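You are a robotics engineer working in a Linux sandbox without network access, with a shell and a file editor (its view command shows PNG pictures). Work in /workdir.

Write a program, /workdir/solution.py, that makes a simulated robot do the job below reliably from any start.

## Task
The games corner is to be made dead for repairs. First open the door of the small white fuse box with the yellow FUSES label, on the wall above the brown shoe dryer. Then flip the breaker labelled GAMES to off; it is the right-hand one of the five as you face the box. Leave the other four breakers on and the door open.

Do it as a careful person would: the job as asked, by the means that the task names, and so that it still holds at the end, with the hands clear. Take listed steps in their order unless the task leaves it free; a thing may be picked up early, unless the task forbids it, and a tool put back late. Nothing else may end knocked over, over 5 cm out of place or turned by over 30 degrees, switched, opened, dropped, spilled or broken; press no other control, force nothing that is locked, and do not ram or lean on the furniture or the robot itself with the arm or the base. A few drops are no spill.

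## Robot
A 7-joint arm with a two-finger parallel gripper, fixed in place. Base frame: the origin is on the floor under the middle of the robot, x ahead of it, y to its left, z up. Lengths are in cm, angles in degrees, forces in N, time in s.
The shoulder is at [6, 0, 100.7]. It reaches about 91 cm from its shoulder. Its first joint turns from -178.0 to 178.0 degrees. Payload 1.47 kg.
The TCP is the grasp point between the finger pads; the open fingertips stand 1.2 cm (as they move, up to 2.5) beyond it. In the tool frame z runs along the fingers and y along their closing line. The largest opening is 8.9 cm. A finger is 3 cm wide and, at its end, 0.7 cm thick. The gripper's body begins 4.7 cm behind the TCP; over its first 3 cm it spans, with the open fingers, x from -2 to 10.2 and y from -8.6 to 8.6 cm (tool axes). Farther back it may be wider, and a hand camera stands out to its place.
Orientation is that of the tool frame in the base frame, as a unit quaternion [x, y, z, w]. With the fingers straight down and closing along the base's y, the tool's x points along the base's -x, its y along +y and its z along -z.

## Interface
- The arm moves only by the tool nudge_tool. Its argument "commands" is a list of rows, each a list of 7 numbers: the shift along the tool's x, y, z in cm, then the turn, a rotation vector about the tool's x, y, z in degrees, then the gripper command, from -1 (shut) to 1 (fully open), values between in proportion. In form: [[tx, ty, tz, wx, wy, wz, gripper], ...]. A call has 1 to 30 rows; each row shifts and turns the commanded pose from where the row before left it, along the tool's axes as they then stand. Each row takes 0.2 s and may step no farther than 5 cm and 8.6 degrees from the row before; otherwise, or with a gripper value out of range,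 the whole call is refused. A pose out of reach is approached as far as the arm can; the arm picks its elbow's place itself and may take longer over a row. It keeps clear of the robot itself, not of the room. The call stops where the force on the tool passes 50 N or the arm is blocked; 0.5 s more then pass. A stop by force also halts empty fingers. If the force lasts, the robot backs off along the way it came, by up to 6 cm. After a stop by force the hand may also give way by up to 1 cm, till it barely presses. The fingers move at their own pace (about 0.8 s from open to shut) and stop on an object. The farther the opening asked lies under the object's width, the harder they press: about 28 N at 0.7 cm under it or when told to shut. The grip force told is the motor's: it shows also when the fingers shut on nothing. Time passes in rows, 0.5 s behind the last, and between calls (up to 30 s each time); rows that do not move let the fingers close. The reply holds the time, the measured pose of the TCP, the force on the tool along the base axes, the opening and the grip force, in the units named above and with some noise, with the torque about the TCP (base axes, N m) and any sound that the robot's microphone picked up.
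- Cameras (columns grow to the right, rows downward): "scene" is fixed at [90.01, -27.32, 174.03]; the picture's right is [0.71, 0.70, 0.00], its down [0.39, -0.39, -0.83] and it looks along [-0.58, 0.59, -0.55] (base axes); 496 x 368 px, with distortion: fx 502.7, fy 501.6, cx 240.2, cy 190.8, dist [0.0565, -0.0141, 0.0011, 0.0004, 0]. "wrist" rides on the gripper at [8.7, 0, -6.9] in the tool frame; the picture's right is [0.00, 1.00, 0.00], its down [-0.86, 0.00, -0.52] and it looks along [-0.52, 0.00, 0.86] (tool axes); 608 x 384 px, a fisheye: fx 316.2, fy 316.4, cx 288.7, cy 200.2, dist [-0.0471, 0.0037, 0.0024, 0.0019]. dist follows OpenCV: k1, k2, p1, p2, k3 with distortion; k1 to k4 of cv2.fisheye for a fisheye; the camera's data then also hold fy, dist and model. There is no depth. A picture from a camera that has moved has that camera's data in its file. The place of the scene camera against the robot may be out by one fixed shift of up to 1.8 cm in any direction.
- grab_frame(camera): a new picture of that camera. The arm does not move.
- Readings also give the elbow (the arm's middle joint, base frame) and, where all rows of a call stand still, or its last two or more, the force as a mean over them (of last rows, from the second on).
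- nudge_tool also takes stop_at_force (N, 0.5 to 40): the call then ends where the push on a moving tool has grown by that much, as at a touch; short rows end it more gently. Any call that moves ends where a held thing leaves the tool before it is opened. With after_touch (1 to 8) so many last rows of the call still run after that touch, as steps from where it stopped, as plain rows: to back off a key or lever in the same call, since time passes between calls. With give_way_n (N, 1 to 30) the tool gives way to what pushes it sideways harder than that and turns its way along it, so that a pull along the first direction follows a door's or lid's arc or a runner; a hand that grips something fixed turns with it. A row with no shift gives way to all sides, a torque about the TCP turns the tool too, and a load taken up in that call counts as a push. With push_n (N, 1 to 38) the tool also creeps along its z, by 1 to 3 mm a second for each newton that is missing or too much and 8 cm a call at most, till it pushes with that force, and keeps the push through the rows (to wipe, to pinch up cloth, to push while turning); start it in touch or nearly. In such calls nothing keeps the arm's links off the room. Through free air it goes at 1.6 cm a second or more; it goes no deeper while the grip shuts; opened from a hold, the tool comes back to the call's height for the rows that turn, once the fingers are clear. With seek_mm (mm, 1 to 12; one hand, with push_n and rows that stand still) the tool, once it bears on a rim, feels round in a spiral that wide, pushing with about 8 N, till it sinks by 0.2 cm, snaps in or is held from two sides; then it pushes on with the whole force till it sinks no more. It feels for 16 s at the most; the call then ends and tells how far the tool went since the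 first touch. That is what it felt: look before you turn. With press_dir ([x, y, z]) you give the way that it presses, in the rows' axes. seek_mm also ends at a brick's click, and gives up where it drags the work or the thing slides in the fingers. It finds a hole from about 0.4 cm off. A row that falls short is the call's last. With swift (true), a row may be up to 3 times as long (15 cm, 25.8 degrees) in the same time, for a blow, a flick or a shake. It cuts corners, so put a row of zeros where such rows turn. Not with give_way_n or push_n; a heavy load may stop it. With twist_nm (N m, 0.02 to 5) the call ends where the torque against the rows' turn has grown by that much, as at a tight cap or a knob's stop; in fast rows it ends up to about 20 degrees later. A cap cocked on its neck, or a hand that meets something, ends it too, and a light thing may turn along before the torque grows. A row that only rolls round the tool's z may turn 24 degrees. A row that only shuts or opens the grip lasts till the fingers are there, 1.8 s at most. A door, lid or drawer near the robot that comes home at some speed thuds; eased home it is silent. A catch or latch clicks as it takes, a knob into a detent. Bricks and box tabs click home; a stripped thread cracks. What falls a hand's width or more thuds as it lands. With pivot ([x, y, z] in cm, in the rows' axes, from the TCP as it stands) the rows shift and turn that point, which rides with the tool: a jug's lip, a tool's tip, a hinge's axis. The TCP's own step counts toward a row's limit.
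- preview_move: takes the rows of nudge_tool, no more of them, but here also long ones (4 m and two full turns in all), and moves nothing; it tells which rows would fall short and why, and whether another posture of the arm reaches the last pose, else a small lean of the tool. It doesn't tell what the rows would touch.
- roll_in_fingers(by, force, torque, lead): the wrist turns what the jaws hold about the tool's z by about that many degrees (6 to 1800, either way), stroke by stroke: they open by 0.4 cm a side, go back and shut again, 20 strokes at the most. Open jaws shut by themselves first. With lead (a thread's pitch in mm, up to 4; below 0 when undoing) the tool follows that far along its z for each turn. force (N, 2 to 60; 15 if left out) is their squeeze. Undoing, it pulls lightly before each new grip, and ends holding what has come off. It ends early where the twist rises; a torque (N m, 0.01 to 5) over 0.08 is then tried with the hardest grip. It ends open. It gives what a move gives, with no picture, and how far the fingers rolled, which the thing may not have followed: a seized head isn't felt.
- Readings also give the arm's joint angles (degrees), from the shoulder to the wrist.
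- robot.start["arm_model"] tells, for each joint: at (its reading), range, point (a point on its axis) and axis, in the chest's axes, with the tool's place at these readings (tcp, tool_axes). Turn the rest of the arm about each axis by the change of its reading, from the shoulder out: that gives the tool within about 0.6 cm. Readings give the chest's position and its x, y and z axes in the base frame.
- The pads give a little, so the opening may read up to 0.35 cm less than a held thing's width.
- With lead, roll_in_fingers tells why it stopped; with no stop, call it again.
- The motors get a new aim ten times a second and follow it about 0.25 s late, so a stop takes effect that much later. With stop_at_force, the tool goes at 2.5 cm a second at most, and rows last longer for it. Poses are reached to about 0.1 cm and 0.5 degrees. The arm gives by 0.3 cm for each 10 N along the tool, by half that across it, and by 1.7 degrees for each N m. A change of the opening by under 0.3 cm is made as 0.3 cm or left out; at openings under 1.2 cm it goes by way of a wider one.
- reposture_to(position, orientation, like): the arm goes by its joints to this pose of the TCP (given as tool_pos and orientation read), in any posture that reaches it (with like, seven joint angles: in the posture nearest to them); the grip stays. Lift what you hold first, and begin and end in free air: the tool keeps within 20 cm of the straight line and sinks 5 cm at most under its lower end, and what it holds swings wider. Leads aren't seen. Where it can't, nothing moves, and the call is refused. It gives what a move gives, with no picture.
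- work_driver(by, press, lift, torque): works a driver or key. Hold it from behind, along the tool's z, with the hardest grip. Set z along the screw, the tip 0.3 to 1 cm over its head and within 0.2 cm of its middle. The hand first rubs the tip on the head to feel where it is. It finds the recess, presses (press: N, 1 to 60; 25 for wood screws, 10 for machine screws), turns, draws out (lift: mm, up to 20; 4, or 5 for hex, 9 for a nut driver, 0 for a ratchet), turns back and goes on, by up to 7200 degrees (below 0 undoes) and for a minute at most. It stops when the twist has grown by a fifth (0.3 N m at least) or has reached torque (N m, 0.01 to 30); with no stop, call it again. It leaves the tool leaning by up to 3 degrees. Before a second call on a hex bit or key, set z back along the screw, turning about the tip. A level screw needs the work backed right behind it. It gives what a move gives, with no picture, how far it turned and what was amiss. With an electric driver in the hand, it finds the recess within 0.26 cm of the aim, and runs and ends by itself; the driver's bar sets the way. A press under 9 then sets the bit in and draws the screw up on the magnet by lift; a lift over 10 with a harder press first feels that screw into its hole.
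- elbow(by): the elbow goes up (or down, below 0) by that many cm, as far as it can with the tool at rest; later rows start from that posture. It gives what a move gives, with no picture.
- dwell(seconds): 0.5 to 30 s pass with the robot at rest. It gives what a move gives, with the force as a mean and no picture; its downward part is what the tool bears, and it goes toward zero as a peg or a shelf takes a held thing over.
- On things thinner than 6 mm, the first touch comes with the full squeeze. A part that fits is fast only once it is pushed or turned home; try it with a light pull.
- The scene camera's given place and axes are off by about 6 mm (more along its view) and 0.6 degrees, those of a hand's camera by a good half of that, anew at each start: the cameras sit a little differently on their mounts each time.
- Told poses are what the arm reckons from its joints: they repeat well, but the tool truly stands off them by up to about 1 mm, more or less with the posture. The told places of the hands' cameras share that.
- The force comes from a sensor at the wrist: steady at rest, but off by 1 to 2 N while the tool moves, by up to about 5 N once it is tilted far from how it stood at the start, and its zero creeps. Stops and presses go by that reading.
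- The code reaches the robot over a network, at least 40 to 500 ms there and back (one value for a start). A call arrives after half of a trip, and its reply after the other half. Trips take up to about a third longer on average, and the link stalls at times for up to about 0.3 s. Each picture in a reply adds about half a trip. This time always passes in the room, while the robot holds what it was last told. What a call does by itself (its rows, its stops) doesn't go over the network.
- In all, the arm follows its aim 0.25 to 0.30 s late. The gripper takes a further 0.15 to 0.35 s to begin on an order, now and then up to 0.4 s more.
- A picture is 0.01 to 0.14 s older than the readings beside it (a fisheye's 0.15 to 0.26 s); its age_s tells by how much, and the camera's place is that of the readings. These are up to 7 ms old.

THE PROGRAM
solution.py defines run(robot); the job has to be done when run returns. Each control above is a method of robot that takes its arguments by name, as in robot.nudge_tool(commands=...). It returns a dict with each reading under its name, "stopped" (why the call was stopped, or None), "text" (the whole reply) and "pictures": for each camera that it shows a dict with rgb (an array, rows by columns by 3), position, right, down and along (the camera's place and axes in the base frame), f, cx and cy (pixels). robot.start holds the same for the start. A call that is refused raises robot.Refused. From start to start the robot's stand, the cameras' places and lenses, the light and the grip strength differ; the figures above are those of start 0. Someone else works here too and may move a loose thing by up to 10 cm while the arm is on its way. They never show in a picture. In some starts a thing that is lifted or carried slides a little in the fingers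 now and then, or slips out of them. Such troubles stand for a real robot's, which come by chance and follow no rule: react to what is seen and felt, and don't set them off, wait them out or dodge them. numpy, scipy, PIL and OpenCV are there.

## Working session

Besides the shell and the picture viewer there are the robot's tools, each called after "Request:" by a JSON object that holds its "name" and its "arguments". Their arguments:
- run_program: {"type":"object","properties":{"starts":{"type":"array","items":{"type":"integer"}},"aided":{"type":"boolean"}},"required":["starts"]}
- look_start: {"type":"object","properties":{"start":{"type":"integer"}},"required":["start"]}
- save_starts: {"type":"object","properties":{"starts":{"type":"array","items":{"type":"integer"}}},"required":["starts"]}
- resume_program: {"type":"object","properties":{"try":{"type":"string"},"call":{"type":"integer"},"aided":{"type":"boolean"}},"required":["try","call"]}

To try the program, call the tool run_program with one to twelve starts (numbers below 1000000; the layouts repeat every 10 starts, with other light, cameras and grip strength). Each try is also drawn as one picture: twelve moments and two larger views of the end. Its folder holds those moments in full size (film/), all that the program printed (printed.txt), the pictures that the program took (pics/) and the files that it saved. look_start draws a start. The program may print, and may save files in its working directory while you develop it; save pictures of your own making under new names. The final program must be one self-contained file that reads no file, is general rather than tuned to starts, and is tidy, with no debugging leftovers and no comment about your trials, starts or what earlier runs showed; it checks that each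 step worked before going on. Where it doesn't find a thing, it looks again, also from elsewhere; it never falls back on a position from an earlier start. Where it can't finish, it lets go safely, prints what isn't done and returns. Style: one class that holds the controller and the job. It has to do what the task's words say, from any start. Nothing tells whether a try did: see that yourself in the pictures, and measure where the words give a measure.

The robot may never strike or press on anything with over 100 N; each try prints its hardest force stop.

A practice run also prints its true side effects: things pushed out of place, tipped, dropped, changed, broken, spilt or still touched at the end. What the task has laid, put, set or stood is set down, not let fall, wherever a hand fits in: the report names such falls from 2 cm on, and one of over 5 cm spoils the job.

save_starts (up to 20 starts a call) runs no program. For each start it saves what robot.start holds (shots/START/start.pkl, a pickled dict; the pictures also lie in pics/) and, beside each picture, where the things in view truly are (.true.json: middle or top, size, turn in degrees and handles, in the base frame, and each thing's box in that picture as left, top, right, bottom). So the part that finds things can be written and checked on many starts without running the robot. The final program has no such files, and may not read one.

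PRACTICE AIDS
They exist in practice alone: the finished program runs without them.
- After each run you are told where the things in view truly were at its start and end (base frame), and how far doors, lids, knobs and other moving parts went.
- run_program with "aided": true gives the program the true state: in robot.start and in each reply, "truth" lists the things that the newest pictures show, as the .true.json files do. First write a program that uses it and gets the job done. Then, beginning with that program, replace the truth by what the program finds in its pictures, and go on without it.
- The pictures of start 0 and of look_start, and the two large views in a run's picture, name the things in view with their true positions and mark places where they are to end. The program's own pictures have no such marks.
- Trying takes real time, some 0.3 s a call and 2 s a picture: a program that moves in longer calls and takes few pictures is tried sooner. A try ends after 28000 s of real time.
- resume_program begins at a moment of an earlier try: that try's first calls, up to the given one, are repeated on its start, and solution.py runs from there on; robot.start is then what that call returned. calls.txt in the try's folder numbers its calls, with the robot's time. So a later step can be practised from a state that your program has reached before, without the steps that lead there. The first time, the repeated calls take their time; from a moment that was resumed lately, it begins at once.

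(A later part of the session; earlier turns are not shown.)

View /workdir/my/m.png

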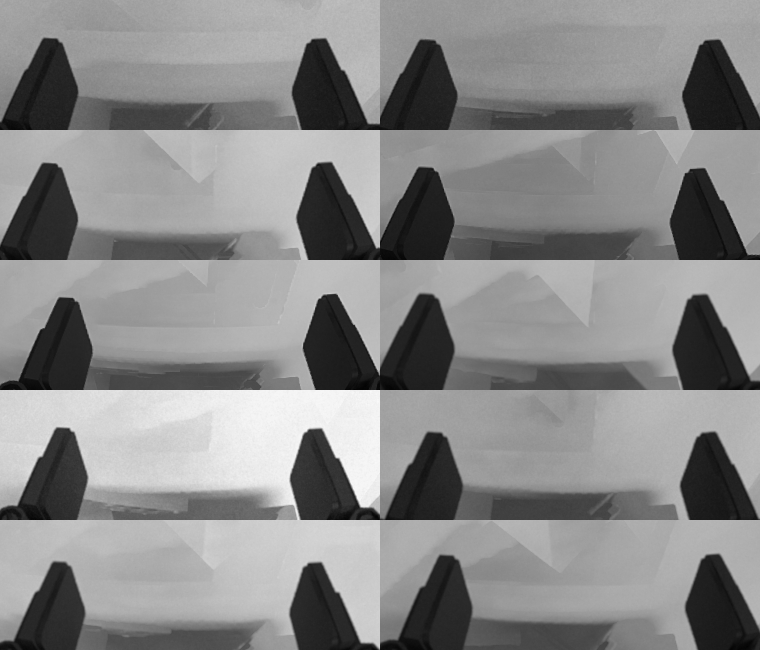

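```bash
cd /workdir && cat job.py
```

```text
"""Open the fuse box and switch off its right-hand breaker, GAMES.

Lengths are in cm, angles in degrees, forces in N. Places on the box are given as
(u, v, w): to the right along the shut door, out of it into the room, and up.
"""
from itertools import combinations, product
from types import SimpleNamespace

import cv2
import numpy as np
from scipy import ndimage
from scipy.optimize import least_squares
from scipy.spatial.transform import Rotation

UP = np.array([0.0, 0.0, 1.0])

# The gripper
OPEN, AJAR, SHUT = 1.0, -0.15, -1.0
TIP_REACH = 2.45        # shut fingertips beyond the TCP
FINGER_HALF = 1.5       # half a finger's width

# The door
DOOR_GOAL = 102.0       # how far it is swung
DOOR_ENOUGH = 85.0      # from here on it counts as open
GRASP_PITCH = 25.0      # fingers point down by this much at the handle
GRASP_SKEW = 15.0       # and come from the side of the door's free edge

# The breakers
BREAKERS = 5
LEVER_RISE = 1.4        # from the middle of a raised lever up to its top
LEVER_ROOT = 0.6        # and in to the breaker's face
LEVER_TRAVEL = 1.5      # how far a finger sinks while a lever goes over
LEVER_DROP = 0.5        # a lever that is off lies at least this much lower


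class FuseBoxJob:
    """The arm's controller, the wrist camera's vision and the steps of the job."""

    def __init__(self, robot):
        self.robot = robot
        self.reading = robot.start
        self.aim = self.pose()
        self.fingers = OPEN
        self.shoulder = np.add(robot.start["chest position"], robot.start["arm_model"]["point"][0])
        self.door = None
        self.door_angle = 0.0
        self.to_do = ["open the fuse box door", "switch the GAMES breaker off"]

    # ------------------------------------------------------------------ geometry

    @staticmethod
    def heading(yaw):
        return np.array([np.cos(np.radians(yaw)), np.sin(np.radians(yaw)), 0.0])

    @classmethod
    def tool_axes(cls, yaw, pitch):
        """Fingers toward yaw and down by pitch, closing level, the camera on top."""
        z = cls.heading(yaw) * np.cos(np.radians(pitch)) - UP * np.sin(np.radians(pitch))
        y = cls.heading(yaw - 90)
        return np.column_stack([np.cross(y, z), y, z])

    @classmethod
    def place(cls, origin, yaw, u, v, w):
        """Base-frame points for (u, v, w) on an upright face that one faces along yaw."""
        u, v, w = (np.asarray(a, float)[..., None] for a in (u, v, w))
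        return origin + u * cls.heading(yaw - 90) - v * cls.heading(yaw) + w * UP

    @classmethod
    def local(cls, origin, yaw, points):
        """The inverse of place."""
        return (points - origin) @ np.column_stack([cls.heading(yaw - 90), -cls.heading(yaw), UP])

    def box_pose(self, u, v, w, turn=0.0, pitch=0.0):
        """A tool pose by the box, from the hinge's middle; turn is toward the right."""
        door = self.door
        return self.place(door.hinge, door.yaw, u, v, w), self.tool_axes(door.yaw - turn, pitch)

    def door_pose(self, angle, u, v, w):
        """A tool pose for the handle, riding on the door as it stands open by angle."""
        yaw = self.door.yaw - angle
        return (self.place(self.door.hinge, yaw, u, v, w),
                self.tool_axes(yaw + GRASP_SKEW, GRASP_PITCH))

    # ---------------------------------------------------------------- controller

    def pose(self):
        return (np.array(self.reading["tool_pos"], float),
                Rotation.from_quat(self.reading["orientation"]).as_matrix())

    def force(self):
        return np.array(self.reading.get("mean force", self.reading["ft_force"]), float)

    def still(self, rows):
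        return [[0.0] * 6 + [self.fingers]] * rows

    def send(self, rows, **options):
        """Runs the rows. Returns False if they were stopped."""
        for first in range(0, len(rows), 30):
            self.reading = self.robot.nudge_tool(commands=rows[first:first + 30], **options)
            if self.reading["stopped"]:
                return False
        return True

    def follow(self, poses, step, loaded=False, **options):
        """Goes through the poses in rows of at most step. Returns False if it was stopped.

        Under load the arm stands off its aim, so the rows then count from the aim.
        """
        position, axes = self.aim if loaded else self.pose()
        rows = []
        for goal, goal_axes in poses:
            turn = Rotation.from_matrix(axes.T @ goal_axes).as_rotvec(degrees=True)
            count = int(max(np.linalg.norm(goal - position) / step, np.linalg.norm(turn) / 5)) + 1
            for _ in range(count):
                shift = axes.T @ (goal - position) / count
                rows.append([float(a) for a in (*shift, *(turn / count), self.fingers)])
                axes = axes @ Rotation.from_rotvec(turn / count, degrees=True).as_matrix()
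            position = goal
        done = self.send(rows + self.still(2), **options)
        self.aim = (position, axes) if done else self.pose()
        return done

    def travel(self, *poses, step=2.0):
        """A move through free air, which has to arrive."""
        for pose in poses:
            for _ in range(3):
                self.follow([pose], step)
                if np.linalg.norm(self.force()) > 15:
                    raise RuntimeError("the hand met something on its way")
                position, axes = self.pose()
                off = np.degrees(Rotation.from_matrix(axes.T @ pose[1]).magnitude())
                if np.linalg.norm(position - pose[0]) < 0.6 and off < 3:
                    break
                self.raise_elbow()
            else:
                raise RuntimeError("the arm cannot get to where it has to go")

    def set_fingers(self, command, **options):
        self.fingers = command
        self.send(self.still(6), **options)
        self.aim = self.pose()

    def raise_elbow(self):
        try:
            self.reading = self.robot.elbow(by=30)
        except self.robot.Refused:
            pass

    # -------------------------------------------------------------------- camera

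    def look(self):
        picture = self.robot.grab_frame(camera="wrist")["pictures"]["wrist"]
        return self.make_view(picture)

    @staticmethod
    def make_view(picture):
        axes = np.column_stack([picture["right"], picture["down"], picture["along"]])
        matrix = np.array([[picture["f"], 0, picture["cx"]],
                           [0, picture["fy"], picture["cy"]], [0, 0, 1]], float)
        return SimpleNamespace(rgb=np.asarray(picture["rgb"], np.float32),
                               position=np.array(picture["position"], float),
                               axes=Rotation.from_matrix(axes).as_matrix(),
                               matrix=matrix, dist=np.array(picture["dist"], float))

    @staticmethod
    def project(view, points):
        """Pixels of base-frame points in the fisheye picture."""
        x, y, z = np.moveaxis((points - view.position) @ view.axes, -1, 0)
        radius = np.hypot(x, y) + 1e-9
        angle = np.arctan2(radius, z)
        scale = angle * np.polyval([*view.dist[::-1], 1.0], angle ** 2) / radius
        return np.stack([x * scale, y * scale], -1) * view.matrix.diagonal()[:2] + view.matrix[:2, 2]

    @staticmethod
    def rays(view, pixels):
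        flat = cv2.fisheye.undistortPoints(np.asarray(pixels, float).reshape(-1, 1, 2),
                                           view.matrix, view.dist).reshape(-1, 2)
        rays = np.column_stack([flat, np.ones(len(flat))]) @ view.axes.T
        return rays / np.linalg.norm(rays, axis=1, keepdims=True)

    @classmethod
    def sample(cls, view, points, image=None):
        """The picture (or a map made from it) at a 2-D array of base-frame points."""
        pixels = cls.project(view, points).astype(np.float32)
        return cv2.remap(view.rgb if image is None else image, pixels, None, cv2.INTER_LINEAR,
                         borderMode=cv2.BORDER_REPLICATE)

    @staticmethod
    def meet(origins, rays):
        """The point nearest to the rays, and by how much the worst ray misses it."""
        across = [np.eye(3) - np.outer(ray, ray) for ray in rays]
        point = np.linalg.lstsq(sum(across), sum(a @ o for a, o in zip(across, origins)), rcond=None)[0]
        return point, max(np.linalg.norm(a @ (point - o)) for a, o in zip(across, origins))

    @staticmethod
    def darkness(view, width):
        """How much darker than its surroundings each pixel is (0 to 1), for things under width px."""
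        grey = cv2.GaussianBlur(view.rgb.mean(2), (0, 0), 0.7)
        smooth = cv2.medianBlur(grey, 5)
        around = cv2.morphologyEx(smooth, cv2.MORPH_CLOSE, np.ones((width, width), np.uint8))
        return np.clip(1 - grey / np.maximum(around, 10), 0, 1)

    # ----------------------------------------------------------- seeing the door

    def yellow_labels(self, view):
        """Corner rays (top left, then clockwise) of each yellow oblong with dark print on it."""
        red, green, blue = np.moveaxis(cv2.GaussianBlur(view.rgb, (0, 0), 0.8), -1, 0)
        yellow = (np.minimum(red, green) - blue) / (np.maximum(red, green) + 15)
        mask = cv2.morphologyEx((yellow > 0.36).astype(np.uint8), cv2.MORPH_CLOSE, np.ones((3, 3), np.uint8))
        size = np.array(mask.shape[::-1])
        found = []
        for contour in cv2.findContours(mask, cv2.RETR_EXTERNAL, cv2.CHAIN_APPROX_NONE)[0]:
            hull, outline = cv2.convexHull(contour), contour[:, 0]
            area = cv2.contourArea(hull)
            if area < 300 or cv2.contourArea(contour) < 0.6 * area:
                continue
            if outline.min() < 2 or (outline.max(0) > size - 3).any():
                continue
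            inside = cv2.fillConvexPoly(np.zeros_like(mask), hull, 1) > 0
            printed = np.mean(red[inside] < 0.6 * np.percentile(red[inside], 90))
            if not 0.1 < printed < 0.6:
                continue
            corners = self.corner_rays(self.rays(view, outline))
            if corners is not None:
                found.append(corners)
        return found

    @staticmethod
    def corner_rays(outline):
        """Fits four straight edges to the rays of an outline. None if it is no quadrangle."""
        ahead = outline.mean(0) / np.linalg.norm(outline.mean(0))
        right = np.cross(ahead, UP) / np.linalg.norm(np.cross(ahead, UP))
        axes = np.column_stack([right, np.cross(ahead, right), ahead])
        points = outline @ axes
        points = points / points[:, 2:]
        hull = cv2.convexHull((1000 * points[:, :2]).astype(np.float32))
        rough = cv2.approxPolyDP(hull, 0.025 * cv2.arcLength(hull, True), True)[:, 0] / 1000
        if len(rough) != 4:
            return None
        rough = rough[np.argsort(rough[:, 0])]
        left, far = (pair[np.argsort(pair[:, 1])] for pair in (rough[:2], rough[2:]))
        rough = np.array([left[0], far[0], far[1], left[1]])
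        lines = []
        for a, b in zip(rough, np.roll(rough, -1, 0)):
            length = np.linalg.norm(b - a)
            along, aside = ((points[:, :2] - a) @ np.array([b - a, (b - a)[::-1] * [1, -1]]).T / length).T
            near = (abs(along / length - 0.5) < 0.4) & (abs(aside) < 0.01)
            if near.sum() < 4:
                return None
            dx, dy, x, y = cv2.fitLine((1000 * points[near, :2]).astype(np.float32),
                                       cv2.DIST_HUBER, 0, 0.01, 0.01).ravel()
            lines.append(np.cross([x / 1000, y / 1000, 1], [dx, dy, 0]))
        corners = np.cross(np.roll(lines, 1, 0), lines)
        corners = (corners / corners[:, 2:]) @ axes.T
        return corners / np.linalg.norm(corners, axis=1, keepdims=True)

    def label_corners(self, centre, yaw, width, height):
        return self.place(centre, yaw, np.array([-1, 1, 1, -1]) * width / 2, 0,
                          np.array([1, 1, -1, -1]) * height / 2)

    def fit_label(self, sightings):
        """The upright oblong that fits (camera place, corner rays) pairs, if it is label-like."""
        origins = [origin for origin, _ in sightings]
        corners = np.array([self.meet(origins, [rays[i] for _, rays in sightings])[0] for i in range(4)])
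        right = (corners[1] + corners[2] - corners[0] - corners[3]) / 2
        guess = [*corners.mean(0), np.degrees(np.arctan2(right[1], right[0])) + 90,
                 np.linalg.norm(right), np.linalg.norm(corners[0] - corners[3])]

        def misses(x):
            model = self.label_corners(x[:3], *x[3:])
            return np.concatenate([((model - o) / np.linalg.norm(model - o, axis=1, keepdims=True) - rays).ravel()
                                   for o, rays in sightings])

        fit = least_squares(misses, guess)
        centre, (yaw, width, height) = fit.x[:3], fit.x[3:]
        error = np.degrees(abs(fit.fun).max())
        if (error < 1.2 and 6 < width < 25 and 2.5 * height < width < 6 * height
                and np.linalg.norm(centre - self.shoulder) < 100):
            return SimpleNamespace(centre=centre, yaw=yaw, width=width, height=height, error=error)
        return None

    def locate_label(self, views):
        """The label as the greatest number of these views (two at least) agree on it."""
        seen = [[(view.position, rays) for rays in self.yellow_labels(view)] for view in views]
        seen = [sightings for sightings in seen if sightings]
        for count in range(len(seen), 1, -1):
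            fits = [self.fit_label(sightings) for group in combinations(seen, count)
                    for sightings in product(*group)]
            fits = [fit for fit in fits if fit]
            if fits:
                return min(fits, key=lambda fit: fit.error)
        return None

    def locate_handle(self, views, label):
        """(u, v, w) of the middle of the handle's upright bar, from the label's centre."""
        maps = [self.darkness(view, 31) for view in views]

        def dark(u, v, w):
            points = self.place(label.centre, label.yaw, u, v, w)
            flat = points.reshape(len(points), -1, 3)
            return np.array([self.sample(view, flat, image).reshape(points.shape[:-1])
                             for view, image in zip(views, maps)])

        us, vs, ws = np.arange(label.width / 2 + 1.5, 24, 0.1), np.arange(1.5, 7, 0.1), np.arange(-18, 8, 0.25)
        bar = ndimage.uniform_filter1d(dark(*np.meshgrid(us, vs, ws, indexing="ij")), 7, axis=1)
        flanks = np.maximum(np.roll(bar, 12, axis=1), np.roll(bar, -12, axis=1))
        ridge = ndimage.uniform_filter1d(bar - flanks, 25, axis=3)
        score = ridge.min(0) + ridge.mean(0)
        i, j, k = np.unravel_index(score.argmax(), score.shape)
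        if ridge[:, i, j, k].min() < 0.1:
            return None
        along = (bar - flanks)[:, i, j].mean(0)
        runs = ndimage.label(ndimage.binary_closing(along > 0.35 * ridge[:, i, j, k].mean(), np.ones(5)))[0]
        span = ws[runs == runs[k]]
        if not runs[k] or not 5 < np.ptp(span) < 16:
            return None
        return np.array([us[i], vs[j], span.mean()])

    def edge_distance(self, views, points):
        """Index along the first axis of points[distance, side, run] where both sides lie on an edge."""
        strengths = []
        for view in views:
            colour = np.log(self.sample(view, points.reshape(len(points), -1, 3)) + 8)
            colour = np.median(colour.reshape(*points.shape[:3], 3), axis=2)
            slope = ndimage.gaussian_filter1d(colour, 1.5, axis=0, order=1)
            strengths.append(abs(slope.mean(2)) + 3 * abs(slope[..., 0] - slope[..., 2]))
        return np.sqrt(strengths).mean(0).prod(1).argmax()

    def locate_door(self, views):
        """The shut door: its hinge, its size and, from the hinge, its label and handle."""
        label = self.locate_label(views)
        handle = self.locate_handle(views, label) if label else None
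        if handle is None:
            return None
        sides, run = np.array([-1, 1])[:, None], np.linspace(-1, 1, 41)
        reach = np.arange(handle[0] + 2.5, handle[0] + 9, 0.1)
        half_width = reach[self.edge_distance(views, self.place(
            label.centre, label.yaw, reach[:, None, None] * sides, 0, handle[2] + 7 * run))]
        reach = np.arange(abs(handle[2]) + label.height, 22, 0.1)
        half_height = reach[self.edge_distance(views, self.place(
            label.centre, label.yaw, (handle[0] - 3) * run, 0, handle[2] + reach[:, None, None] * sides))]
        hinge = self.place(label.centre, label.yaw, -half_width, 0, handle[2])
        return SimpleNamespace(hinge=hinge, yaw=label.yaw, width=2 * half_width, top=half_height,
                               handle=np.array([half_width + handle[0], handle[1], 0.0]),
                               label=label, label_at=self.local(hinge, label.yaw, label.centre))

    def see_door_angle(self, view):
        """How far the door stands open, by its label. None if the label is not in view."""
        door, angles = self.door, np.arange(-5, 130, 0.25)
        corners = np.array([self.label_corners(self.place(door.hinge, door.yaw - a, *door.label_at), door.yaw - a,
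                                               door.label.width, door.label.height) for a in angles])
        expected = corners - view.position
        expected /= np.linalg.norm(expected, axis=2, keepdims=True)
        for rays in self.yellow_labels(view):
            error = np.degrees(np.linalg.norm(expected - rays, axis=2).max(1))
            if error.min() < 5:
                return float(angles[error.argmin()])
        return None

    # ------------------------------------------------------- seeing the breakers

    def lever_rays(self, view):
        """Rays to the row of black levers in the box, from left to right. None without such a row."""
        door, cell = self.door, 0.1
        u, w = np.meshgrid(np.arange(0, door.width, cell), np.arange(-door.top + 2, door.top - 2, cell))
        points = self.place(door.hinge, door.yaw, u, -3.0, w)
        dark = self.sample(view, points, self.darkness(view, 45))
        solid = cv2.morphologyEx((dark > 0.5).astype(np.uint8), cv2.MORPH_OPEN, np.ones((6, 6), np.uint8))
        _, _, stats, middles = cv2.connectedComponentsWithStats(solid)
        blobs = sorted(tuple(middle) for (_, _, wide, high, area), middle in zip(stats[1:] * cell, middles[1:] * cell)
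                       if 1.2 < wide < 5 and high < 4 and area * cell > 1.0)
        rows = []
        for row in combinations(blobs[:14], BREAKERS):
            gaps, heights = np.diff([blob[0] for blob in row]), [blob[1] for blob in row]
            if gaps.min() > 2 and np.ptp(gaps) < 0.2 * gaps.mean() and np.ptp(heights) < 2:
                rows.append(np.array(row))
        if len(rows) != 1:
            return None
        rays = self.place(door.hinge, door.yaw, u[0, 0] + rows[0][:, 0], -3.0, w[0, 0] + rows[0][:, 1]) - view.position
        return rays / np.linalg.norm(rays, axis=1, keepdims=True)

    def locate_levers(self):
        """(u, v, w) of the middles of all levers, from two views into the box that agree."""
        middle, sightings = self.door.width / 2, []
        self.fingers = OPEN
        for u, v, w in ((9, 13, 0), (1, 13, 0), (5, 16, 2), (11, 16, -2), (3, 11, -2)):
            self.travel(self.box_pose(middle + u, v, w))
            view = self.look()
            rays = self.lever_rays(view)
            if rays is None:
                continue
            for origin, earlier in sightings:
                points, misses = zip(*(self.meet([origin, view.position], pair) for pair in zip(earlier, rays)))
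                levers = self.local(self.door.hinge, self.door.yaw, np.array(points))
                if max(misses) < 0.3 and np.ptp(levers[:, 1]) < 1.5 and -12 < levers[:, 1].mean() < 0:
                    return levers
            sightings.append((view.position, rays))
        raise RuntimeError("the five breakers were not found in the box")

    @staticmethod
    def levers_off(levers):
        """Which levers hang lower than most do."""
        return levers[:, 2] < np.median(levers[:, 2]) - LEVER_DROP

    # ------------------------------------------------------------------- the job

    def lookout(self, yaw, reach, rise, pitch):
        return self.shoulder + reach * self.heading(yaw) + rise * UP, self.tool_axes(yaw, pitch)

    def find_label(self):
        """Looks round from close to the shoulder until two views show the yellow label."""
        roll = -self.reading["joint angles"][6]
        self.send([[0, 0, 0, 0, 0, roll / 12, self.fingers]] * 12)
        out = self.pose()[0] - self.shoulder
        yaw = np.degrees(np.arctan2(out[1], out[0]))
        self.travel(self.lookout(yaw / 2, 32, 34, 60))
        views = []
        for rise, pitch, yaws in ((31, 20, (0, 22, 44, 66)), (24, 5, (55, 33, 11, -11, -33))):
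            for yaw in yaws:
                self.travel(self.lookout(yaw, 39, rise, pitch))
                views.append(self.look())
                label = self.locate_label(views[-3:])
                if label:
                    return label
        raise RuntimeError("the yellow FUSES label was not found")

    def find_door(self):
        """Measures the door from three places in front of its label, and from more if need be."""
        label, views = self.find_label(), []
        for u, v, w, pitch in ((0, 21, 4, 12), (7, 15, 1, 10), (14, 19, 2, 5),
                               (3, 18, -2, 0), (10, 22, 5, 12), (15, 16, -1, 5)):
            self.travel((self.place(label.centre, label.yaw, u, v, w), self.tool_axes(label.yaw, pitch)))
            views.append(self.look())
            self.door = self.locate_door(views[-3:]) if len(views) >= 3 else None
            if self.door:
                return
        raise RuntimeError("the door's handle was not found")

    def holds_handle(self):
        return 0.4 < self.reading["finger_gap"] < 2.2

    def grasp_handle(self, angle):
        """Takes the handle of the door, which stands open by angle."""
        u, v, w = self.door.handle
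        position, axes = self.door_pose(angle, u, v + 0.4, w)
        self.fingers = AJAR
        self.travel((position - 5 * axes[:, 2], axes))
        if not self.follow([(position, axes)], 0.5, stop_at_force=5):
            if np.linalg.norm(self.pose()[0] - position) > 1.2:
                return False
            self.follow([(self.pose()[0] - 0.4 * axes[:, 2], axes)], 0.5)
        self.set_fingers(SHUT)
        return self.holds_handle()

    def swing_door(self, angle):
        """Leads the held handle round the hinge, easing off what pushes it out of its arc."""
        door = self.door
        hold = self.local(door.hinge, door.yaw - angle, self.aim[0])
        while angle < DOOR_GOAL:
            stretch = min(4.0 if angle < 8 else 10.0, DOOR_GOAL - angle)
            arc = [self.door_pose(a, *hold) for a in np.linspace(angle, angle + stretch, 6)[1:]]
            if not self.follow(arc, 1.2, loaded=True) or not self.holds_handle():
                return
            angle += stretch
            outward, _, upward = self.local(0.0, door.yaw - angle, self.force())
            hold += np.clip(np.array([outward, 0.0, upward]) / 30, -0.4, 0.4)

    def let_go(self):
        """Opens the fingers a little and draws them straight back."""
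        self.set_fingers(AJAR)
        position, axes = self.pose()
        self.follow([(position - 4.5 * axes[:, 2], axes)], 1.0)

    def check_door_angle(self):
        """Reads the door's angle off its label, from farther off if it is not seen at once."""
        for _ in range(3):
            angle = self.see_door_angle(self.look())
            if angle is not None:
                return angle
            position, axes = self.pose()
            self.follow([(position - 2 * axes[:, 2] + 2 * UP, axes)], 1.0)
        raise RuntimeError("the door's label was lost from view")

    def open_door(self):
        for _ in range(4):
            if self.grasp_handle(self.door_angle):
                self.swing_door(self.door_angle)
            self.let_go()
            self.door_angle = self.check_door_angle()
            print(f"The door stands open by {self.door_angle:.0f} degrees.")
            if self.door_angle >= DOOR_ENOUGH:
                return
        raise RuntimeError("the door did not come open")

    def cross_door(self):
        """Takes the hand from the door's outer side over its top to the front of the box."""
        door = self.door
        height = door.top + 7
        beside = self.place(door.hinge, door.yaw - self.door_angle, door.width - 9, 8, height)
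        self.travel((beside, self.tool_axes(door.yaw - 50, 20)), step=1.5)
        self.travel(self.box_pose(5, 20, height, 35, 20), step=1.5)
        self.travel(self.box_pose(door.width / 2 + 5, 16, height - 4, 5, 15))
        self.raise_elbow()

    def touch_breaker(self, lever):
        """Feels the breaker's face just above its lever. Returns the TCP's (v, w) at that touch."""
        u, v, w = lever
        expected = v - LEVER_ROOT + TIP_REACH
        w += LEVER_RISE + FINGER_HALF + 0.8
        self.fingers = SHUT
        for _ in range(3):
            self.travel(self.box_pose(u, expected + 4.5, w), step=1.5)
            touched = not self.follow([self.box_pose(u, expected - 1.3, w)], 0.25, stop_at_force=3)
            depth = self.local(self.door.hinge, self.door.yaw, self.pose()[0])[1]
            if touched and depth < expected + 1.2:
                return depth, w
            w += 0.5 if touched else -0.4
        raise RuntimeError("the face of the GAMES breaker was not felt")

    def press_lever(self, lever):
        """Sets the shut fingertips over the lever and pushes down until it has gone over."""
        u = lever[0]
        v, w = self.touch_breaker(lever)
        v += 1.0
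        self.follow([self.box_pose(u, v, w)], 0.5)
        free, contact = self.force()[2], None
        for sink in np.arange(0.3, 6.0, 0.3):
            done = self.follow([self.box_pose(u, v, w - sink)], 0.5, loaded=True)
            push, height = self.force()[2] - free, self.pose()[0][2]
            if contact is None and push > 1.2:
                contact = height
            over = contact is not None and contact - height > LEVER_TRAVEL
            if not done or over or push > 42 or "click" in str(self.reading.get("heard")):
                break
        self.follow([self.box_pose(u, v, w), self.box_pose(u, v + 6, w)], 1.0, loaded=True)

    def switch_off(self):
        levers = self.locate_levers()
        for _ in range(3):
            if self.levers_off(levers)[-1]:
                break
            self.press_lever(levers[-1])
            levers = self.locate_levers()
        off = self.levers_off(levers)
        if not off[-1]:
            raise RuntimeError("the GAMES lever did not go down")
        if off[:-1].any():
            print("Not as asked: another breaker is off as well.")

    def withdraw(self):
        """Lets go of whatever is held and backs the hand off."""
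        try:
            self.let_go()
        except self.robot.Refused:
            print("The hand could not be drawn back.")

    def run(self):
        try:
            self.find_door()
            self.open_door()
            self.to_do.pop(0)
            self.cross_door()
            self.switch_off()
            print("Done: the door is open and GAMES is off.")
        except (RuntimeError, self.robot.Refused) as trouble:
            self.withdraw()
            print(f"Stopped: {trouble}. Not done: {'; '.join(self.to_do)}.")


def run(robot):
    FuseBoxJob(robot).run()
```

```bash
cd /workdir && cat dbg.py; echo ------; cat off.py; echo ------; cat t7.py; echo ------; cat t6.py; echo -----; cat kin.py; ls runs
```

```text
import sys
np.set_printoptions(precision=2,suppress=True,linewidth=200)
def _wrap(name,show=True):
    f=getattr(FuseBoxJob,name)
    def g(self,*a,**k):
        r=f(self,*a,**k);print('##',name,str(r).replace('np.float64','').replace('\n',' '));return r
    setattr(FuseBoxJob,name,g)
for n in ('find_label','locate_door','locate_levers','touch_breaker','grasp_handle','see_door_angle'):_wrap(n)
def _log(self,tag):
    r=self.reading;p=np.array(r['tool_pos']);e=np.array(r['elbow'])
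    if self.door:p,e=(self.local(self.door.hinge,self.door.yaw,x) for x in (p,e))
    st=[];f=sys._getframe(2)
    while f:
        if f.f_code.co_name not in('follow','travel','g','run','_send') and 'solution' in f.f_code.co_filename:st.append(f.f_code.co_name)
        f=f.f_back
    print(tag,st[0] if st else '',r['time_s'],'p',p,'F',self.force().round(1),'gap',r['finger_gap'],'q',np.round(r['joint angles']).astype(int),'el',e.round(0),r['stopped'] or '',r.get('heard',''),[l for l in r['text'].split('\n') if ':' not in l or 'short' in l])
_s=FuseBoxJob.send
def _send(self,rows,**k):
    r=_s(self,rows,**k);_log(self,'S');return r
FuseBoxJob.send=_send
_e=FuseBoxJob.raise_elbow
def _el(self):
    _e(self);_log(self,'ELBOW')
FuseBoxJob.raise_elbow=_el
------
import json,cv2,numpy as np,types,pickle,importlib,job
np.set_printoptions(precision=2,suppress=True,linewidth=170)
class R:
    start=pickle.load(open('/workdir/shots/0/start.pkl','rb'));Refused=Exception
J=job.FuseBoxJob(R)
def V(f):
    d=json.load(open(f.replace('.png','.json')));d['rgb']=cv2.imread(f)[...,::-1].copy();return J.make_view(d)
------
from off import *
import glob,re
from scipy.spatial.transform import Rotation as Rot
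tiles=[]
for run in ['008_start4']+[f'009_start{i}' for i in (0,1,2,3,5,6,7,8,9)]:
    s=int(run.split('start')[1]);st=pickle.load(open(f'shots/{s}/start.pkl','rb'))
    piv=np.array(json.load(open(f'shots/{s}/pics/000_scene.true.json'))['things'][0]['pivot'])
    txt=open(f'runs/{run}/printed.txt').read()
    h=np.array(re.search(r'hinge=array\(\[(.*?)\]',txt).group(1).split(','),float);yaw=float(re.search(r'hinge=.*?yaw=\((.*?)\)',txt).group(1))
    n=len(re.findall('S find_label',txt))-2+3
    fs=sorted(glob.glob(f'runs/{run}/pics/*wrist.png'))[1:n+1];Vs=[V(f) for f in fs]
    g=np.max([v.rgb.mean(2) for v in Vs],0)
    tips=[]
    for x0,x1 in((110,230),(350,470)):
        sub=g[200:330,x0:x1];dark=sub<0.5*(np.percentile(sub,5)+np.percentile(sub[:25],50))
        rows=np.where(dark.sum(1)>=8)[0];y=rows[0];xs=np.where(dark[y+3])[0]
        tips.append((x0+(xs.min()+xs.max())/2,200+y-.5))
    v0=J.make_view(st['pictures']['wrist']);T=Rot.from_quat(st['orientation']).as_matrix();p=np.array(st['tool_pos'])
    r=J.rays(v0,tips)@T;c=(v0.position-p)@T
    P=np.array([[1.5,-4.8,1.2],[1.5,4.8,1.2]]);cc,m=J.meet(P,r)
    e=J.local(piv,yaw,h);Tt=J.tool_axes(0,8);corr=J.local(0,0,Tt@(cc-c))
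    print(run,tips,'told',c,'off',cc-c,round(m,2),'hinge err',e,'after',e+corr)
    tiles.append(np.clip(g[215:345,100:480],0,255).astype(np.uint8))
cv2.imwrite('my/m.png',np.vstack([np.hstack(tiles[k:k+2]) for k in range(0,10,2)]))
------
from kin import *
np.set_printoptions(precision=0,suppress=True,linewidth=170)
HEAD=np.array([-6.1,16.2,155.9])
def hd(q):
    p,T,P,A=fk(q,True)
    pts=np.vstack([np.linspace(P[3],P[4],8),np.linspace(P[4],p-24.7*T[:,2],3),np.linspace(p-24.7*T[:,2],p,6)])
    d=np.maximum(abs(pts-HEAD)-[7,10,5],0);m=np.linalg.norm(pts[:,:2]-[-9,16.5],axis=1)
    return np.linalg.norm(d,axis=1).min().round(1),m.min().round(1)
print('blocked',hd([67,0,47,81,-69,129,96]),hd([32,38,123,80,-132,149,70]))
L={'1':((48.6,48.8),42.0),'4':((43.7,52.3),49.0),'5':((42.7,44.1),39.5),'6':((49.5,37.4),39.7),'9':((39.7,47.4),50.6)}
H=lambda y:np.array([np.cos(np.radians(y)),np.sin(np.radians(y)),0])
for k,(h,yaw) in L.items():
    pl=lambda a,u,v,w:np.array([*h,120+w])+u*H(yaw-a-90)-v*H(yaw-a)
    th=55
    W=[('back',pl(th,31,8.2,1.9),frame(yaw-th+15,25)),('up',pl(th,28,7,18.5),frame(yaw-15,35)),('over',pl(th,28,-5,18.5),frame(yaw+5,40)),('down',pl(th,28,-5,12.2),frame(yaw+15,50)),('mid',pl(80,28,-2.7,12.2),frame(yaw+15,50)),('end',pl(100,28,-2.7,12.2),frame(yaw+15,50)),('look',pl(0,12,24,15),frame(yaw+30,25))]
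    print(k)
    for n,p,T in W:
        w=p-24*T[:,2];az=np.degrees(np.arctan2(w[1],w[0]-6))
        q,e=ik(p,T,np.array([yaw-10,-30,0,100,0,50,0.]),.02);print('  ',n,q,round(e,1),hd(q))
-----
import pickle,numpy as np
from scipy.spatial.transform import Rotation as Rot
from scipy.optimize import least_squares
d=pickle.load(open('/workdir/shots/0/start.pkl','rb'))
M=d['arm_model']; CH=np.array([0,0,100.7])
P0=np.array(M['point']);A0=np.array(M['axis']);A0/=np.linalg.norm(A0,axis=1)[:,None];Q0=np.array(M['at']);RG=np.array(M['range'])
def fk(q,full=False):
    R=np.eye(3);t=np.zeros(3);pts=[];ax=[]
    for i in range(7):
        pts.append(R@P0[i]+t+CH);ax.append(R@A0[i])
        r=Rot.from_rotvec(A0[i]*np.radians(q[i]-Q0[i])).as_matrix()
        t=R@(P0[i]-r@P0[i])+t;R=R@r
    p=R@np.array(M['tcp'])+t+CH;T=R@np.array(M['tool_axes']).T
    return (p,T,np.array(pts),np.array(ax)) if full else (p,T)
def frame(yaw,pitch=0,roll=0):
    y,p=np.radians([yaw,pitch])
    z=np.array([np.cos(y)*np.cos(p),np.sin(y)*np.cos(p),-np.sin(p)])
    yy=np.array([np.sin(y),-np.cos(y),0]);x=np.cross(yy,z)
    return np.c_[x,yy,z]@Rot.from_rotvec([0,0,np.radians(roll)]).as_matrix()
def ik(p,T,q0,w=0.003):
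    def f(q):
        a,B=fk(q)
        return np.r_[a-p,Rot.from_matrix(T.T@B).as_rotvec()*30,w*(q-q0)]
    s=least_squares(f,np.clip(q0,RG[:,0]+2,RG[:,1]-2),bounds=(RG[:,0]+1,RG[:,1]-1))
    return s.x,np.linalg.norm(s.fun[:6])
if __name__=='__main__':
    np.set_printoptions(precision=1,suppress=True,linewidth=150)
    print(fk(np.zeros(7),True))
    for i in (1,8):
        e=pickle.load(open(f'/workdir/shots/{i}/start.pkl','rb'));print(fk(e['joint angles'])[0],e['tool_pos'])
    rng=np.random.default_rng(0)
    for p,T in [((35,5,120),frame(40,0)),((67.6,19.2,120),frame(44,0))]:
        print(p)
        for k in range(14):
            q0=rng.uniform(RG[:,0],RG[:,1])*.6
            q,e=ik(np.array(p),T,q0)
            if e<.3:print(q,fk(q,True)[2][3],fk(q,True)[2][4])
002_start1
003_start8
004_start8
005_start8
006_start8
007_start8
008_start4
009_start0
009_start1
009_start2
009_start3
009_start5
009_start6
009_start7
009_start8
009_start9
```

View /workdir/runs/009_start5/film.png

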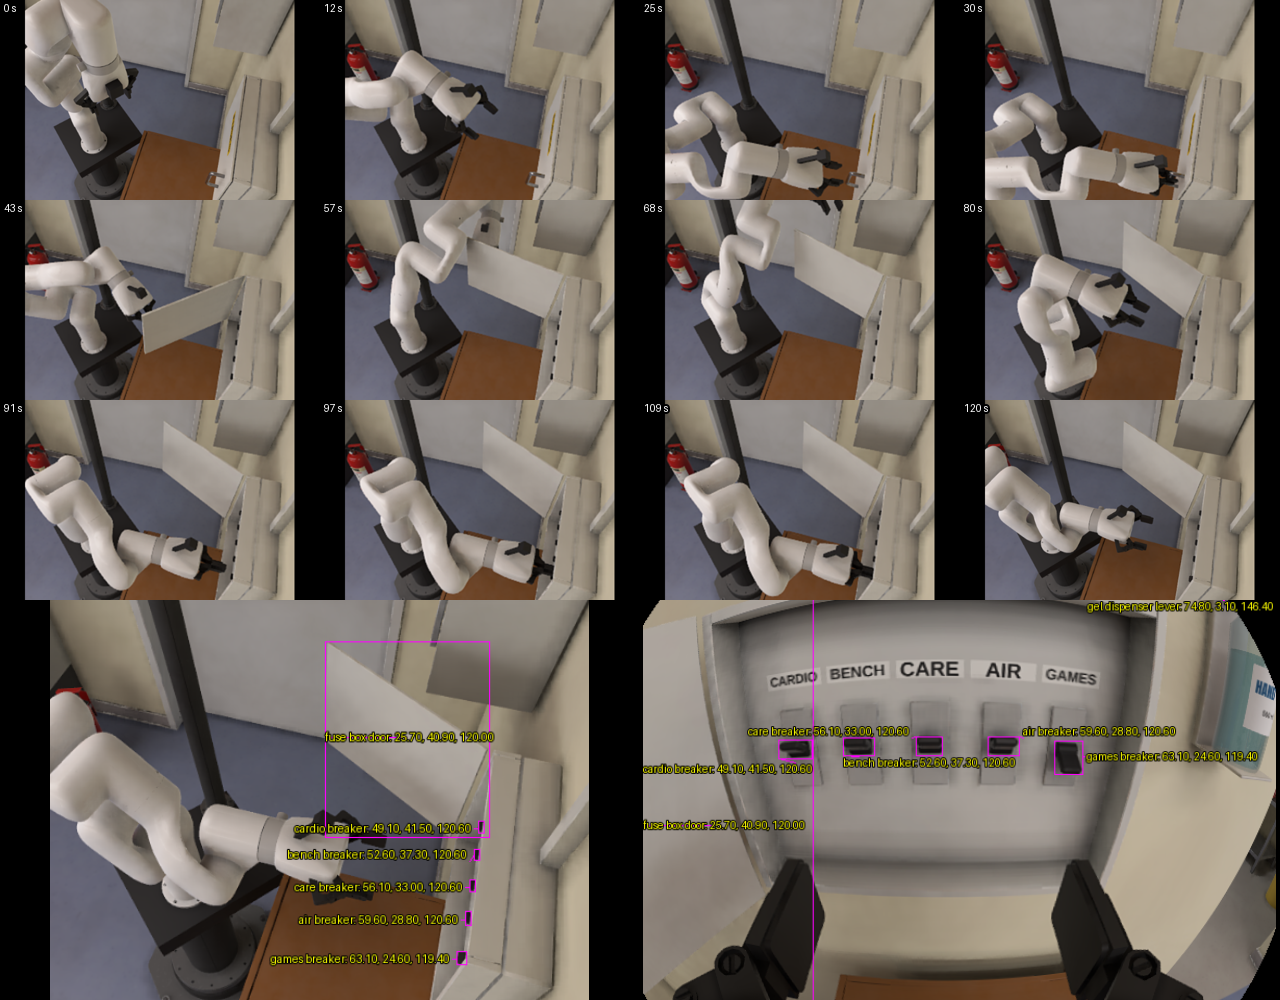

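```bash
cd /workdir && cat runs/009_start5/printed.txt | cut -c1-230; ls runs/009_start5 runs/009_start5/pics
```

```text
S find_label 3.2 p [ 31.65   4.92 137.44] F [0.  0.  0.2] gap 8.87 q [ 59  -4 -41  40  -4 143  -4] el [ 10.  -0. 130.]   []
S find_label 5.8 p [ 37.81   3.04 134.72] F [-0.2 -0.  -0.5] gap 8.87 q [ 62 -40 -20  91 -32 100  26] el [  1. -14. 126.]   []
S find_label 8.6 p [ 45.05  -0.02 131.7 ] F [-0.8 -0.5 -1. ] gap 8.87 q [ 54 -64 -24 133 -66  51  45] el [ -7. -21. 118.]   []
S find_label 11.6 p [ 42.14  14.66 131.62] F [-0.6 -0.3 -1.4] gap 8.87 q [ 67 -61 -22 134 -60  44  42] el [ -1. -22. 119.]   []
S find_label 14.5 p [ 33.99  27.09 131.72] F [ 0.  -0.4 -1.8] gap 8.87 q [ 81 -58 -20 134 -53  39  37] el [  4. -22. 120.]   []
## find_label namespace(centre=array([ 53.76,  31.34, 126.1 ]), yaw=(39.80686174277821), width=(13.885243840978827), height=(3.27229649866469), error=(0.13384736327322314))
S find_door 17.0 p [ 37.64  17.89 130.13] F [-0.  -0.6 -1.8] gap 8.87 q [ 73 -73 -28 144 -61  31  34] el [  1. -26. 114.]   []
S find_door 19.5 p [ 46.75  16.32 127.03] F [ 0.2 -0.6 -1.8] gap 8.87 q [ 76 -64 -46 140 -73  17  33] el [  4. -25. 117.]   []
S find_door 21.8 p [ 48.12   8.39 128.13] F [ 0.2 -0.8 -1.9] gap 8.87 q [ 77 -78 -50 140 -68  20  17] el [  4. -28. 110.]   []
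## locate_door namespace(hinge=array([ 42.73,  44.21, 120.59]), yaw=(39.74391668303949), width=(33.734879007980375), top=(13.476415061856), handle=array([29.83,  3.7 ,  0.  ]), label=namespace(centre=array([ 53.52,  31.24, 126.22]
S grasp_handle 24.8 p [30.96  8.41  2.18] F [ 0.7 -0.5 -1.8] gap 3.81 q [102 -73 -58 119 -53  43  -6] el [37. 65. -8.]   []
S grasp_handle 27.9 p [29.86  4.11  0.05] F [ 0.5 -0.5 -1.7] gap 3.81 q [108 -70 -64 117 -56  37  -3] el [37. 62. -8.]   []
S set_fingers 30.4 p [30.15  4.05  0.01] F [ 3.2 -1.8 -1.4] gap 0.95 q [108 -70 -64 117 -56  37  -3] el [37. 62. -7.]   []
## grasp_handle True
S swing_door 32.5 p [29.79  6.19  0.01] F [ 2.2 -3.4 -0.6] gap 0.95 q [101 -68 -62 122 -58  35   3] el [36. 65. -7.]   []
S swing_door 34.5 p [29.25  8.36 -0.02] F [ 2.  -4.   0.4] gap 0.95 q [ 95 -67 -59 127 -61  33   9] el [34. 67. -6.]   []
S swing_door 36.6 p [27.38 13.3  -0.04] F [ 0.  -1.2 -1.3] gap 0.95 q [ 80 -64 -49 138 -65  32  24] el [30. 73. -4.]   []
S swing_door 38.7 p [24.59 17.93 -0.06] F [-0.5  2.6 -0.9] gap 0.95 q [ 68 -66 -36 146 -67  36  39] el [25. 77. -4.]   []
S swing_door 40.8 p [21.14 21.94 -0.06] F [-0.2  2.4 -0.6] gap 0.95 q [ 60 -69 -20 151 -64  46  51] el [21. 80. -5.]   []
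S swing_door 42.9 p [16.96 25.28 -0.09] F [-0.5  1.6 -0.1] gap 0.95 q [ 56 -69  -3 152 -56  57  62] el [18. 81. -5.]   []
S swing_door 45.0 p [12.26 27.84 -0.06] F [ 0.6  2.  -0.1] gap 0.95 q [ 53 -65  14 148 -48  69  72] el [15. 80. -3.]   []
S swing_door 47.9 p [ 7.28 29.51 -0.06] F [-1.2 -0.7 -0.8] gap 0.95 q [ 47 -56  28 139 -41  81  82] el [11. 78.  0.]   []
S swing_door 50.3 p [ 2.01 30.34 -0.06] F [ 1.4  2.3 -5.4] gap 0.95 q [ 44 -42  39 126 -39  97  95] el [ 9. 73.  5.]   []
S swing_door 52.8 p [-3.33 30.18 -0.05] F [ 2.7  2.3 -0. ] gap 0.95 q [ 56 -16  42 108 -45 121 115] el [ 8. 61.  9.]   []
S swing_door 54.8 p [-8.47 29.14 -0.08] F [2.6 1.8 0.3] gap 0.95 q [ 58   9  51  86 -50 142 132] el [ 4. 50.  9.]   []
S swing_door 56.9 p [-10.45  28.49  -0.1 ] F [-0.7 -0.1  0.2] gap 0.95 q [ 64  18  49  76 -52 149 136] el [ 2. 47.  7.]   []
S set_fingers 60.2 p [-10.47  28.46  -0.01] F [-1.2 -0.3 -0.2] gap 3.84 q [ 64  18  49  76 -52 149 136] el [ 2. 47.  7.]   []
S let_go 62.9 p [-14.5   27.93   1.58] F [12.8 16.7 -9. ] gap 3.84 q [ 78  30  46  58 -64 158 132] el [-3. 45.  4.]   ['the forearm leant on something, up to 16 N']
## see_door_angle 111.75
The door stands open by 112 degrees.
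S cross_door 67.1 p [-16.79  20.81  20.79] F [-1.2 -0.3 -0.2] gap 3.77 q [  91   25   38   43 -104  133   72] el [-4. 49.  5.]   ['the forearm leant on something, up to 14 N']
ELBOW cross_door 68.1 p [-16.79  20.83  20.79] F [-1.2 -0.3 -0.7] gap 3.77 q [  91   25   38   43 -104  133   72] el [-4. 49.  5.]   []
S cross_door 69.4 p [-16.53  20.01  20.53] F [-1.1 -0.2 -0.6] gap 3.77 q [  89   24   39   44 -102  132   73] el [-4. 49.  5.]   []
S cross_door 72.3 p [-7.87 19.98 20.46] F [-1.  -0.7 -0.8] gap 3.77 q [  32   38  123   80 -132  149   70] el [ 8. 40.  5.]   ["out of reach, approached as far as the arm can: row 7 (row 7: the arm would meet the robot's body; sho
ELBOW cross_door 73.3 p [-7.88 19.98 20.46] F [-1.2 -0.6 -0.7] gap 3.77 q [  32   38  123   80 -132  149   70] el [ 8. 40.  5.]   []
S cross_door 77.0 p [ 5.02 20.   20.42] F [-1.  -0.5 -0.9] gap 3.77 q [  13   59  152  107 -146  153   51] el [19. 35. -1.]   []
S cross_door 79.9 p [21.91 16.05 16.46] F [-0.3 -0.4 -1.5] gap 3.77 q [ -10   95  175  125 -125  121   28] el [ 33.  37. -17.]   []
ELBOW cross_door 82.2 p [21.89 16.01 16.44] F [-0.1 -0.7 -1.7] gap 3.77 q [-108   55  151  125  -49   33   24] el [24. 73.  1.]   []
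S locate_levers 85.1 p [25.83 13.03 -0.01] F [-0.2 -1.  -1.8] gap 8.87 q [-134   28  136  150  -54  -41   24] el [15. 67.  8.]   []
S locate_levers 87.2 p [17.96 13.04 -0.07] F [ 0.3 -0.6 -1.9] gap 8.87 q [-142   33  159  160  -32  -39   14] el [12. 69.  7.]   []
## locate_levers [[ 5.9  -3.7   0.23]  [11.36 -3.79  0.18]  [16.86 -3.83  0.14]  [22.38 -3.44  0.31]  [27.94 -3.66  0.22]]
S touch_breaker 90.6 p [27.83  2.7   4.03] F [ 0.2 -0.8 -1.8] gap 0.0 q [-125    5  129  125  -56  -44   42] el [14. 55. 10.]   []
S touch_breaker 95.3 p [27.9  -1.78  4.03] F [-0.3 -1.1 -1.9] gap 0.0 q [-124   -6  127  116  -54  -48   49] el [13. 49.  9.] stopped in row 21: the force on the tool changed by as much as was asked; the commanded pose now lies on
## touch_breaker ((-1.7764960640446001), (3.920373488271122))
S press_lever 97.0 p [27.89 -0.77  3.94] F [ 0.  -0.7 -1.8] gap 0.0 q [-124   -4  127  118  -54  -47   47] el [13. 50.  9.]   []
S press_lever 98.3 p [27.87 -0.79  3.61] F [ 0.1 -0.9 -1.8] gap 0.0 q [-124   -4  127  118  -54  -48   47] el [13. 50.  9.]   []
S press_lever 99.6 p [27.87 -0.76  3.35] F [ 0.3 -0.8 -1.8] gap 0.0 q [-123   -4  126  119  -53  -48   46] el [13. 50.  9.]   []
S press_lever 100.9 p [27.87 -0.78  3.05] F [ 0.1 -0.8 -1.6] gap 0.0 q [-123   -4  126  119  -53  -49   46] el [13. 50.  9.]   []
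S press_lever 102.2 p [27.88 -0.78  2.76] F [ 0.1 -0.8 -1.7] gap 0.0 q [-123   -5  126  119  -52  -49   45] el [13. 50.  9.]   []
S press_lever 103.5 p [27.89 -0.79  2.46] F [-0.  -0.9 -1.6] gap 0.0 q [-123   -5  126  120  -52  -50   45] el [13. 50.  9.]   []
S press_lever 104.8 p [27.88 -0.78  2.45] F [ 0.5 -0.5  1.9] gap 0.0 q [-123   -5  126  120  -51  -50   44] el [13. 50.  9.]   []
S press_lever 106.1 p [27.88 -0.75  2.41] F [ 1.  -0.5  5.5] gap 0.0 q [-123   -6  126  120  -51  -51   44] el [13. 50.  9.]   []
S press_lever 107.4 p [27.86 -0.72  2.37] F [-0.6 -1.2  9. ] gap 0.0 q [-123   -6  126  120  -50  -51   44] el [13. 49.  9.]   []
S press_lever 108.7 p [27.89 -0.62  2.26] F [-1.8 -1.8 10.5] gap 0.0 q [-123   -6  126  121  -50  -52   43] el [13. 49.  9.]   []
S press_lever 110.0 p [27.97 -0.7   1.27] F [-2.  -2.3  3.6] gap 0.0 q [-123   -7  126  121  -49  -52   43] el [13. 49.  9.]   []
S press_lever 111.3 p [27.97 -0.7   1.26] F [-0.8 -1.5  5.5] gap 0.0 q [-123   -7  125  121  -49  -53   42] el [13. 49.  9.]   []
S press_lever 112.6 p [27.96 -0.66  0.77] F [-1.8 -2.1  3.7] gap 0.0 q [-123   -7  125  122  -49  -53   42] el [13. 49.  9.]  click []
S press_lever 115.9 p [27.9   5.23  3.94] F [ 0.1 -0.8 -1.7] gap 0.0 q [-124   12  128  130  -58  -42   38] el [15. 58.  9.]   []
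S locate_levers 118.0 p [25.86 12.99 -0.04] F [ 0.  -0.7 -1.7] gap 8.87 q [-134   28  136  150  -55  -41   24] el [15. 66.  8.]   []
S locate_levers 120.1 p [17.87 13.01 -0.07] F [ 0.2 -0.8 -1.6] gap 8.87 q [-143   33  160  160  -31  -39   14] el [12. 69.  7.]   []
## locate_levers [[ 5.89 -3.69  0.22]  [11.28 -3.96  0.09]  [16.87 -3.8   0.15]  [22.37 -3.58  0.23]  [27.94 -3.52 -0.62]]
Done: the door is open and GAMES is off.
runs/009_start5:
calls.txt
film
film.png
pics
printed.txt
solution.py

runs/009_start5/pics:
000_scene.json
000_scene.png
000_wrist.json
000_wrist.png
005_wrist.json
005_wrist.png
008_wrist.json
008_wrist.png
010_wrist.json
010_wrist.png
013_wrist.json
013_wrist.png
015_wrist.json
015_wrist.png
017_wrist.json
017_wrist.png
042_wrist.json
042_wrist.png
056_wrist.json
056_wrist.png
058_wrist.json
058_wrist.png
081_wrist.json
081_wrist.png
083_wrist.json
083_wrist.png
```

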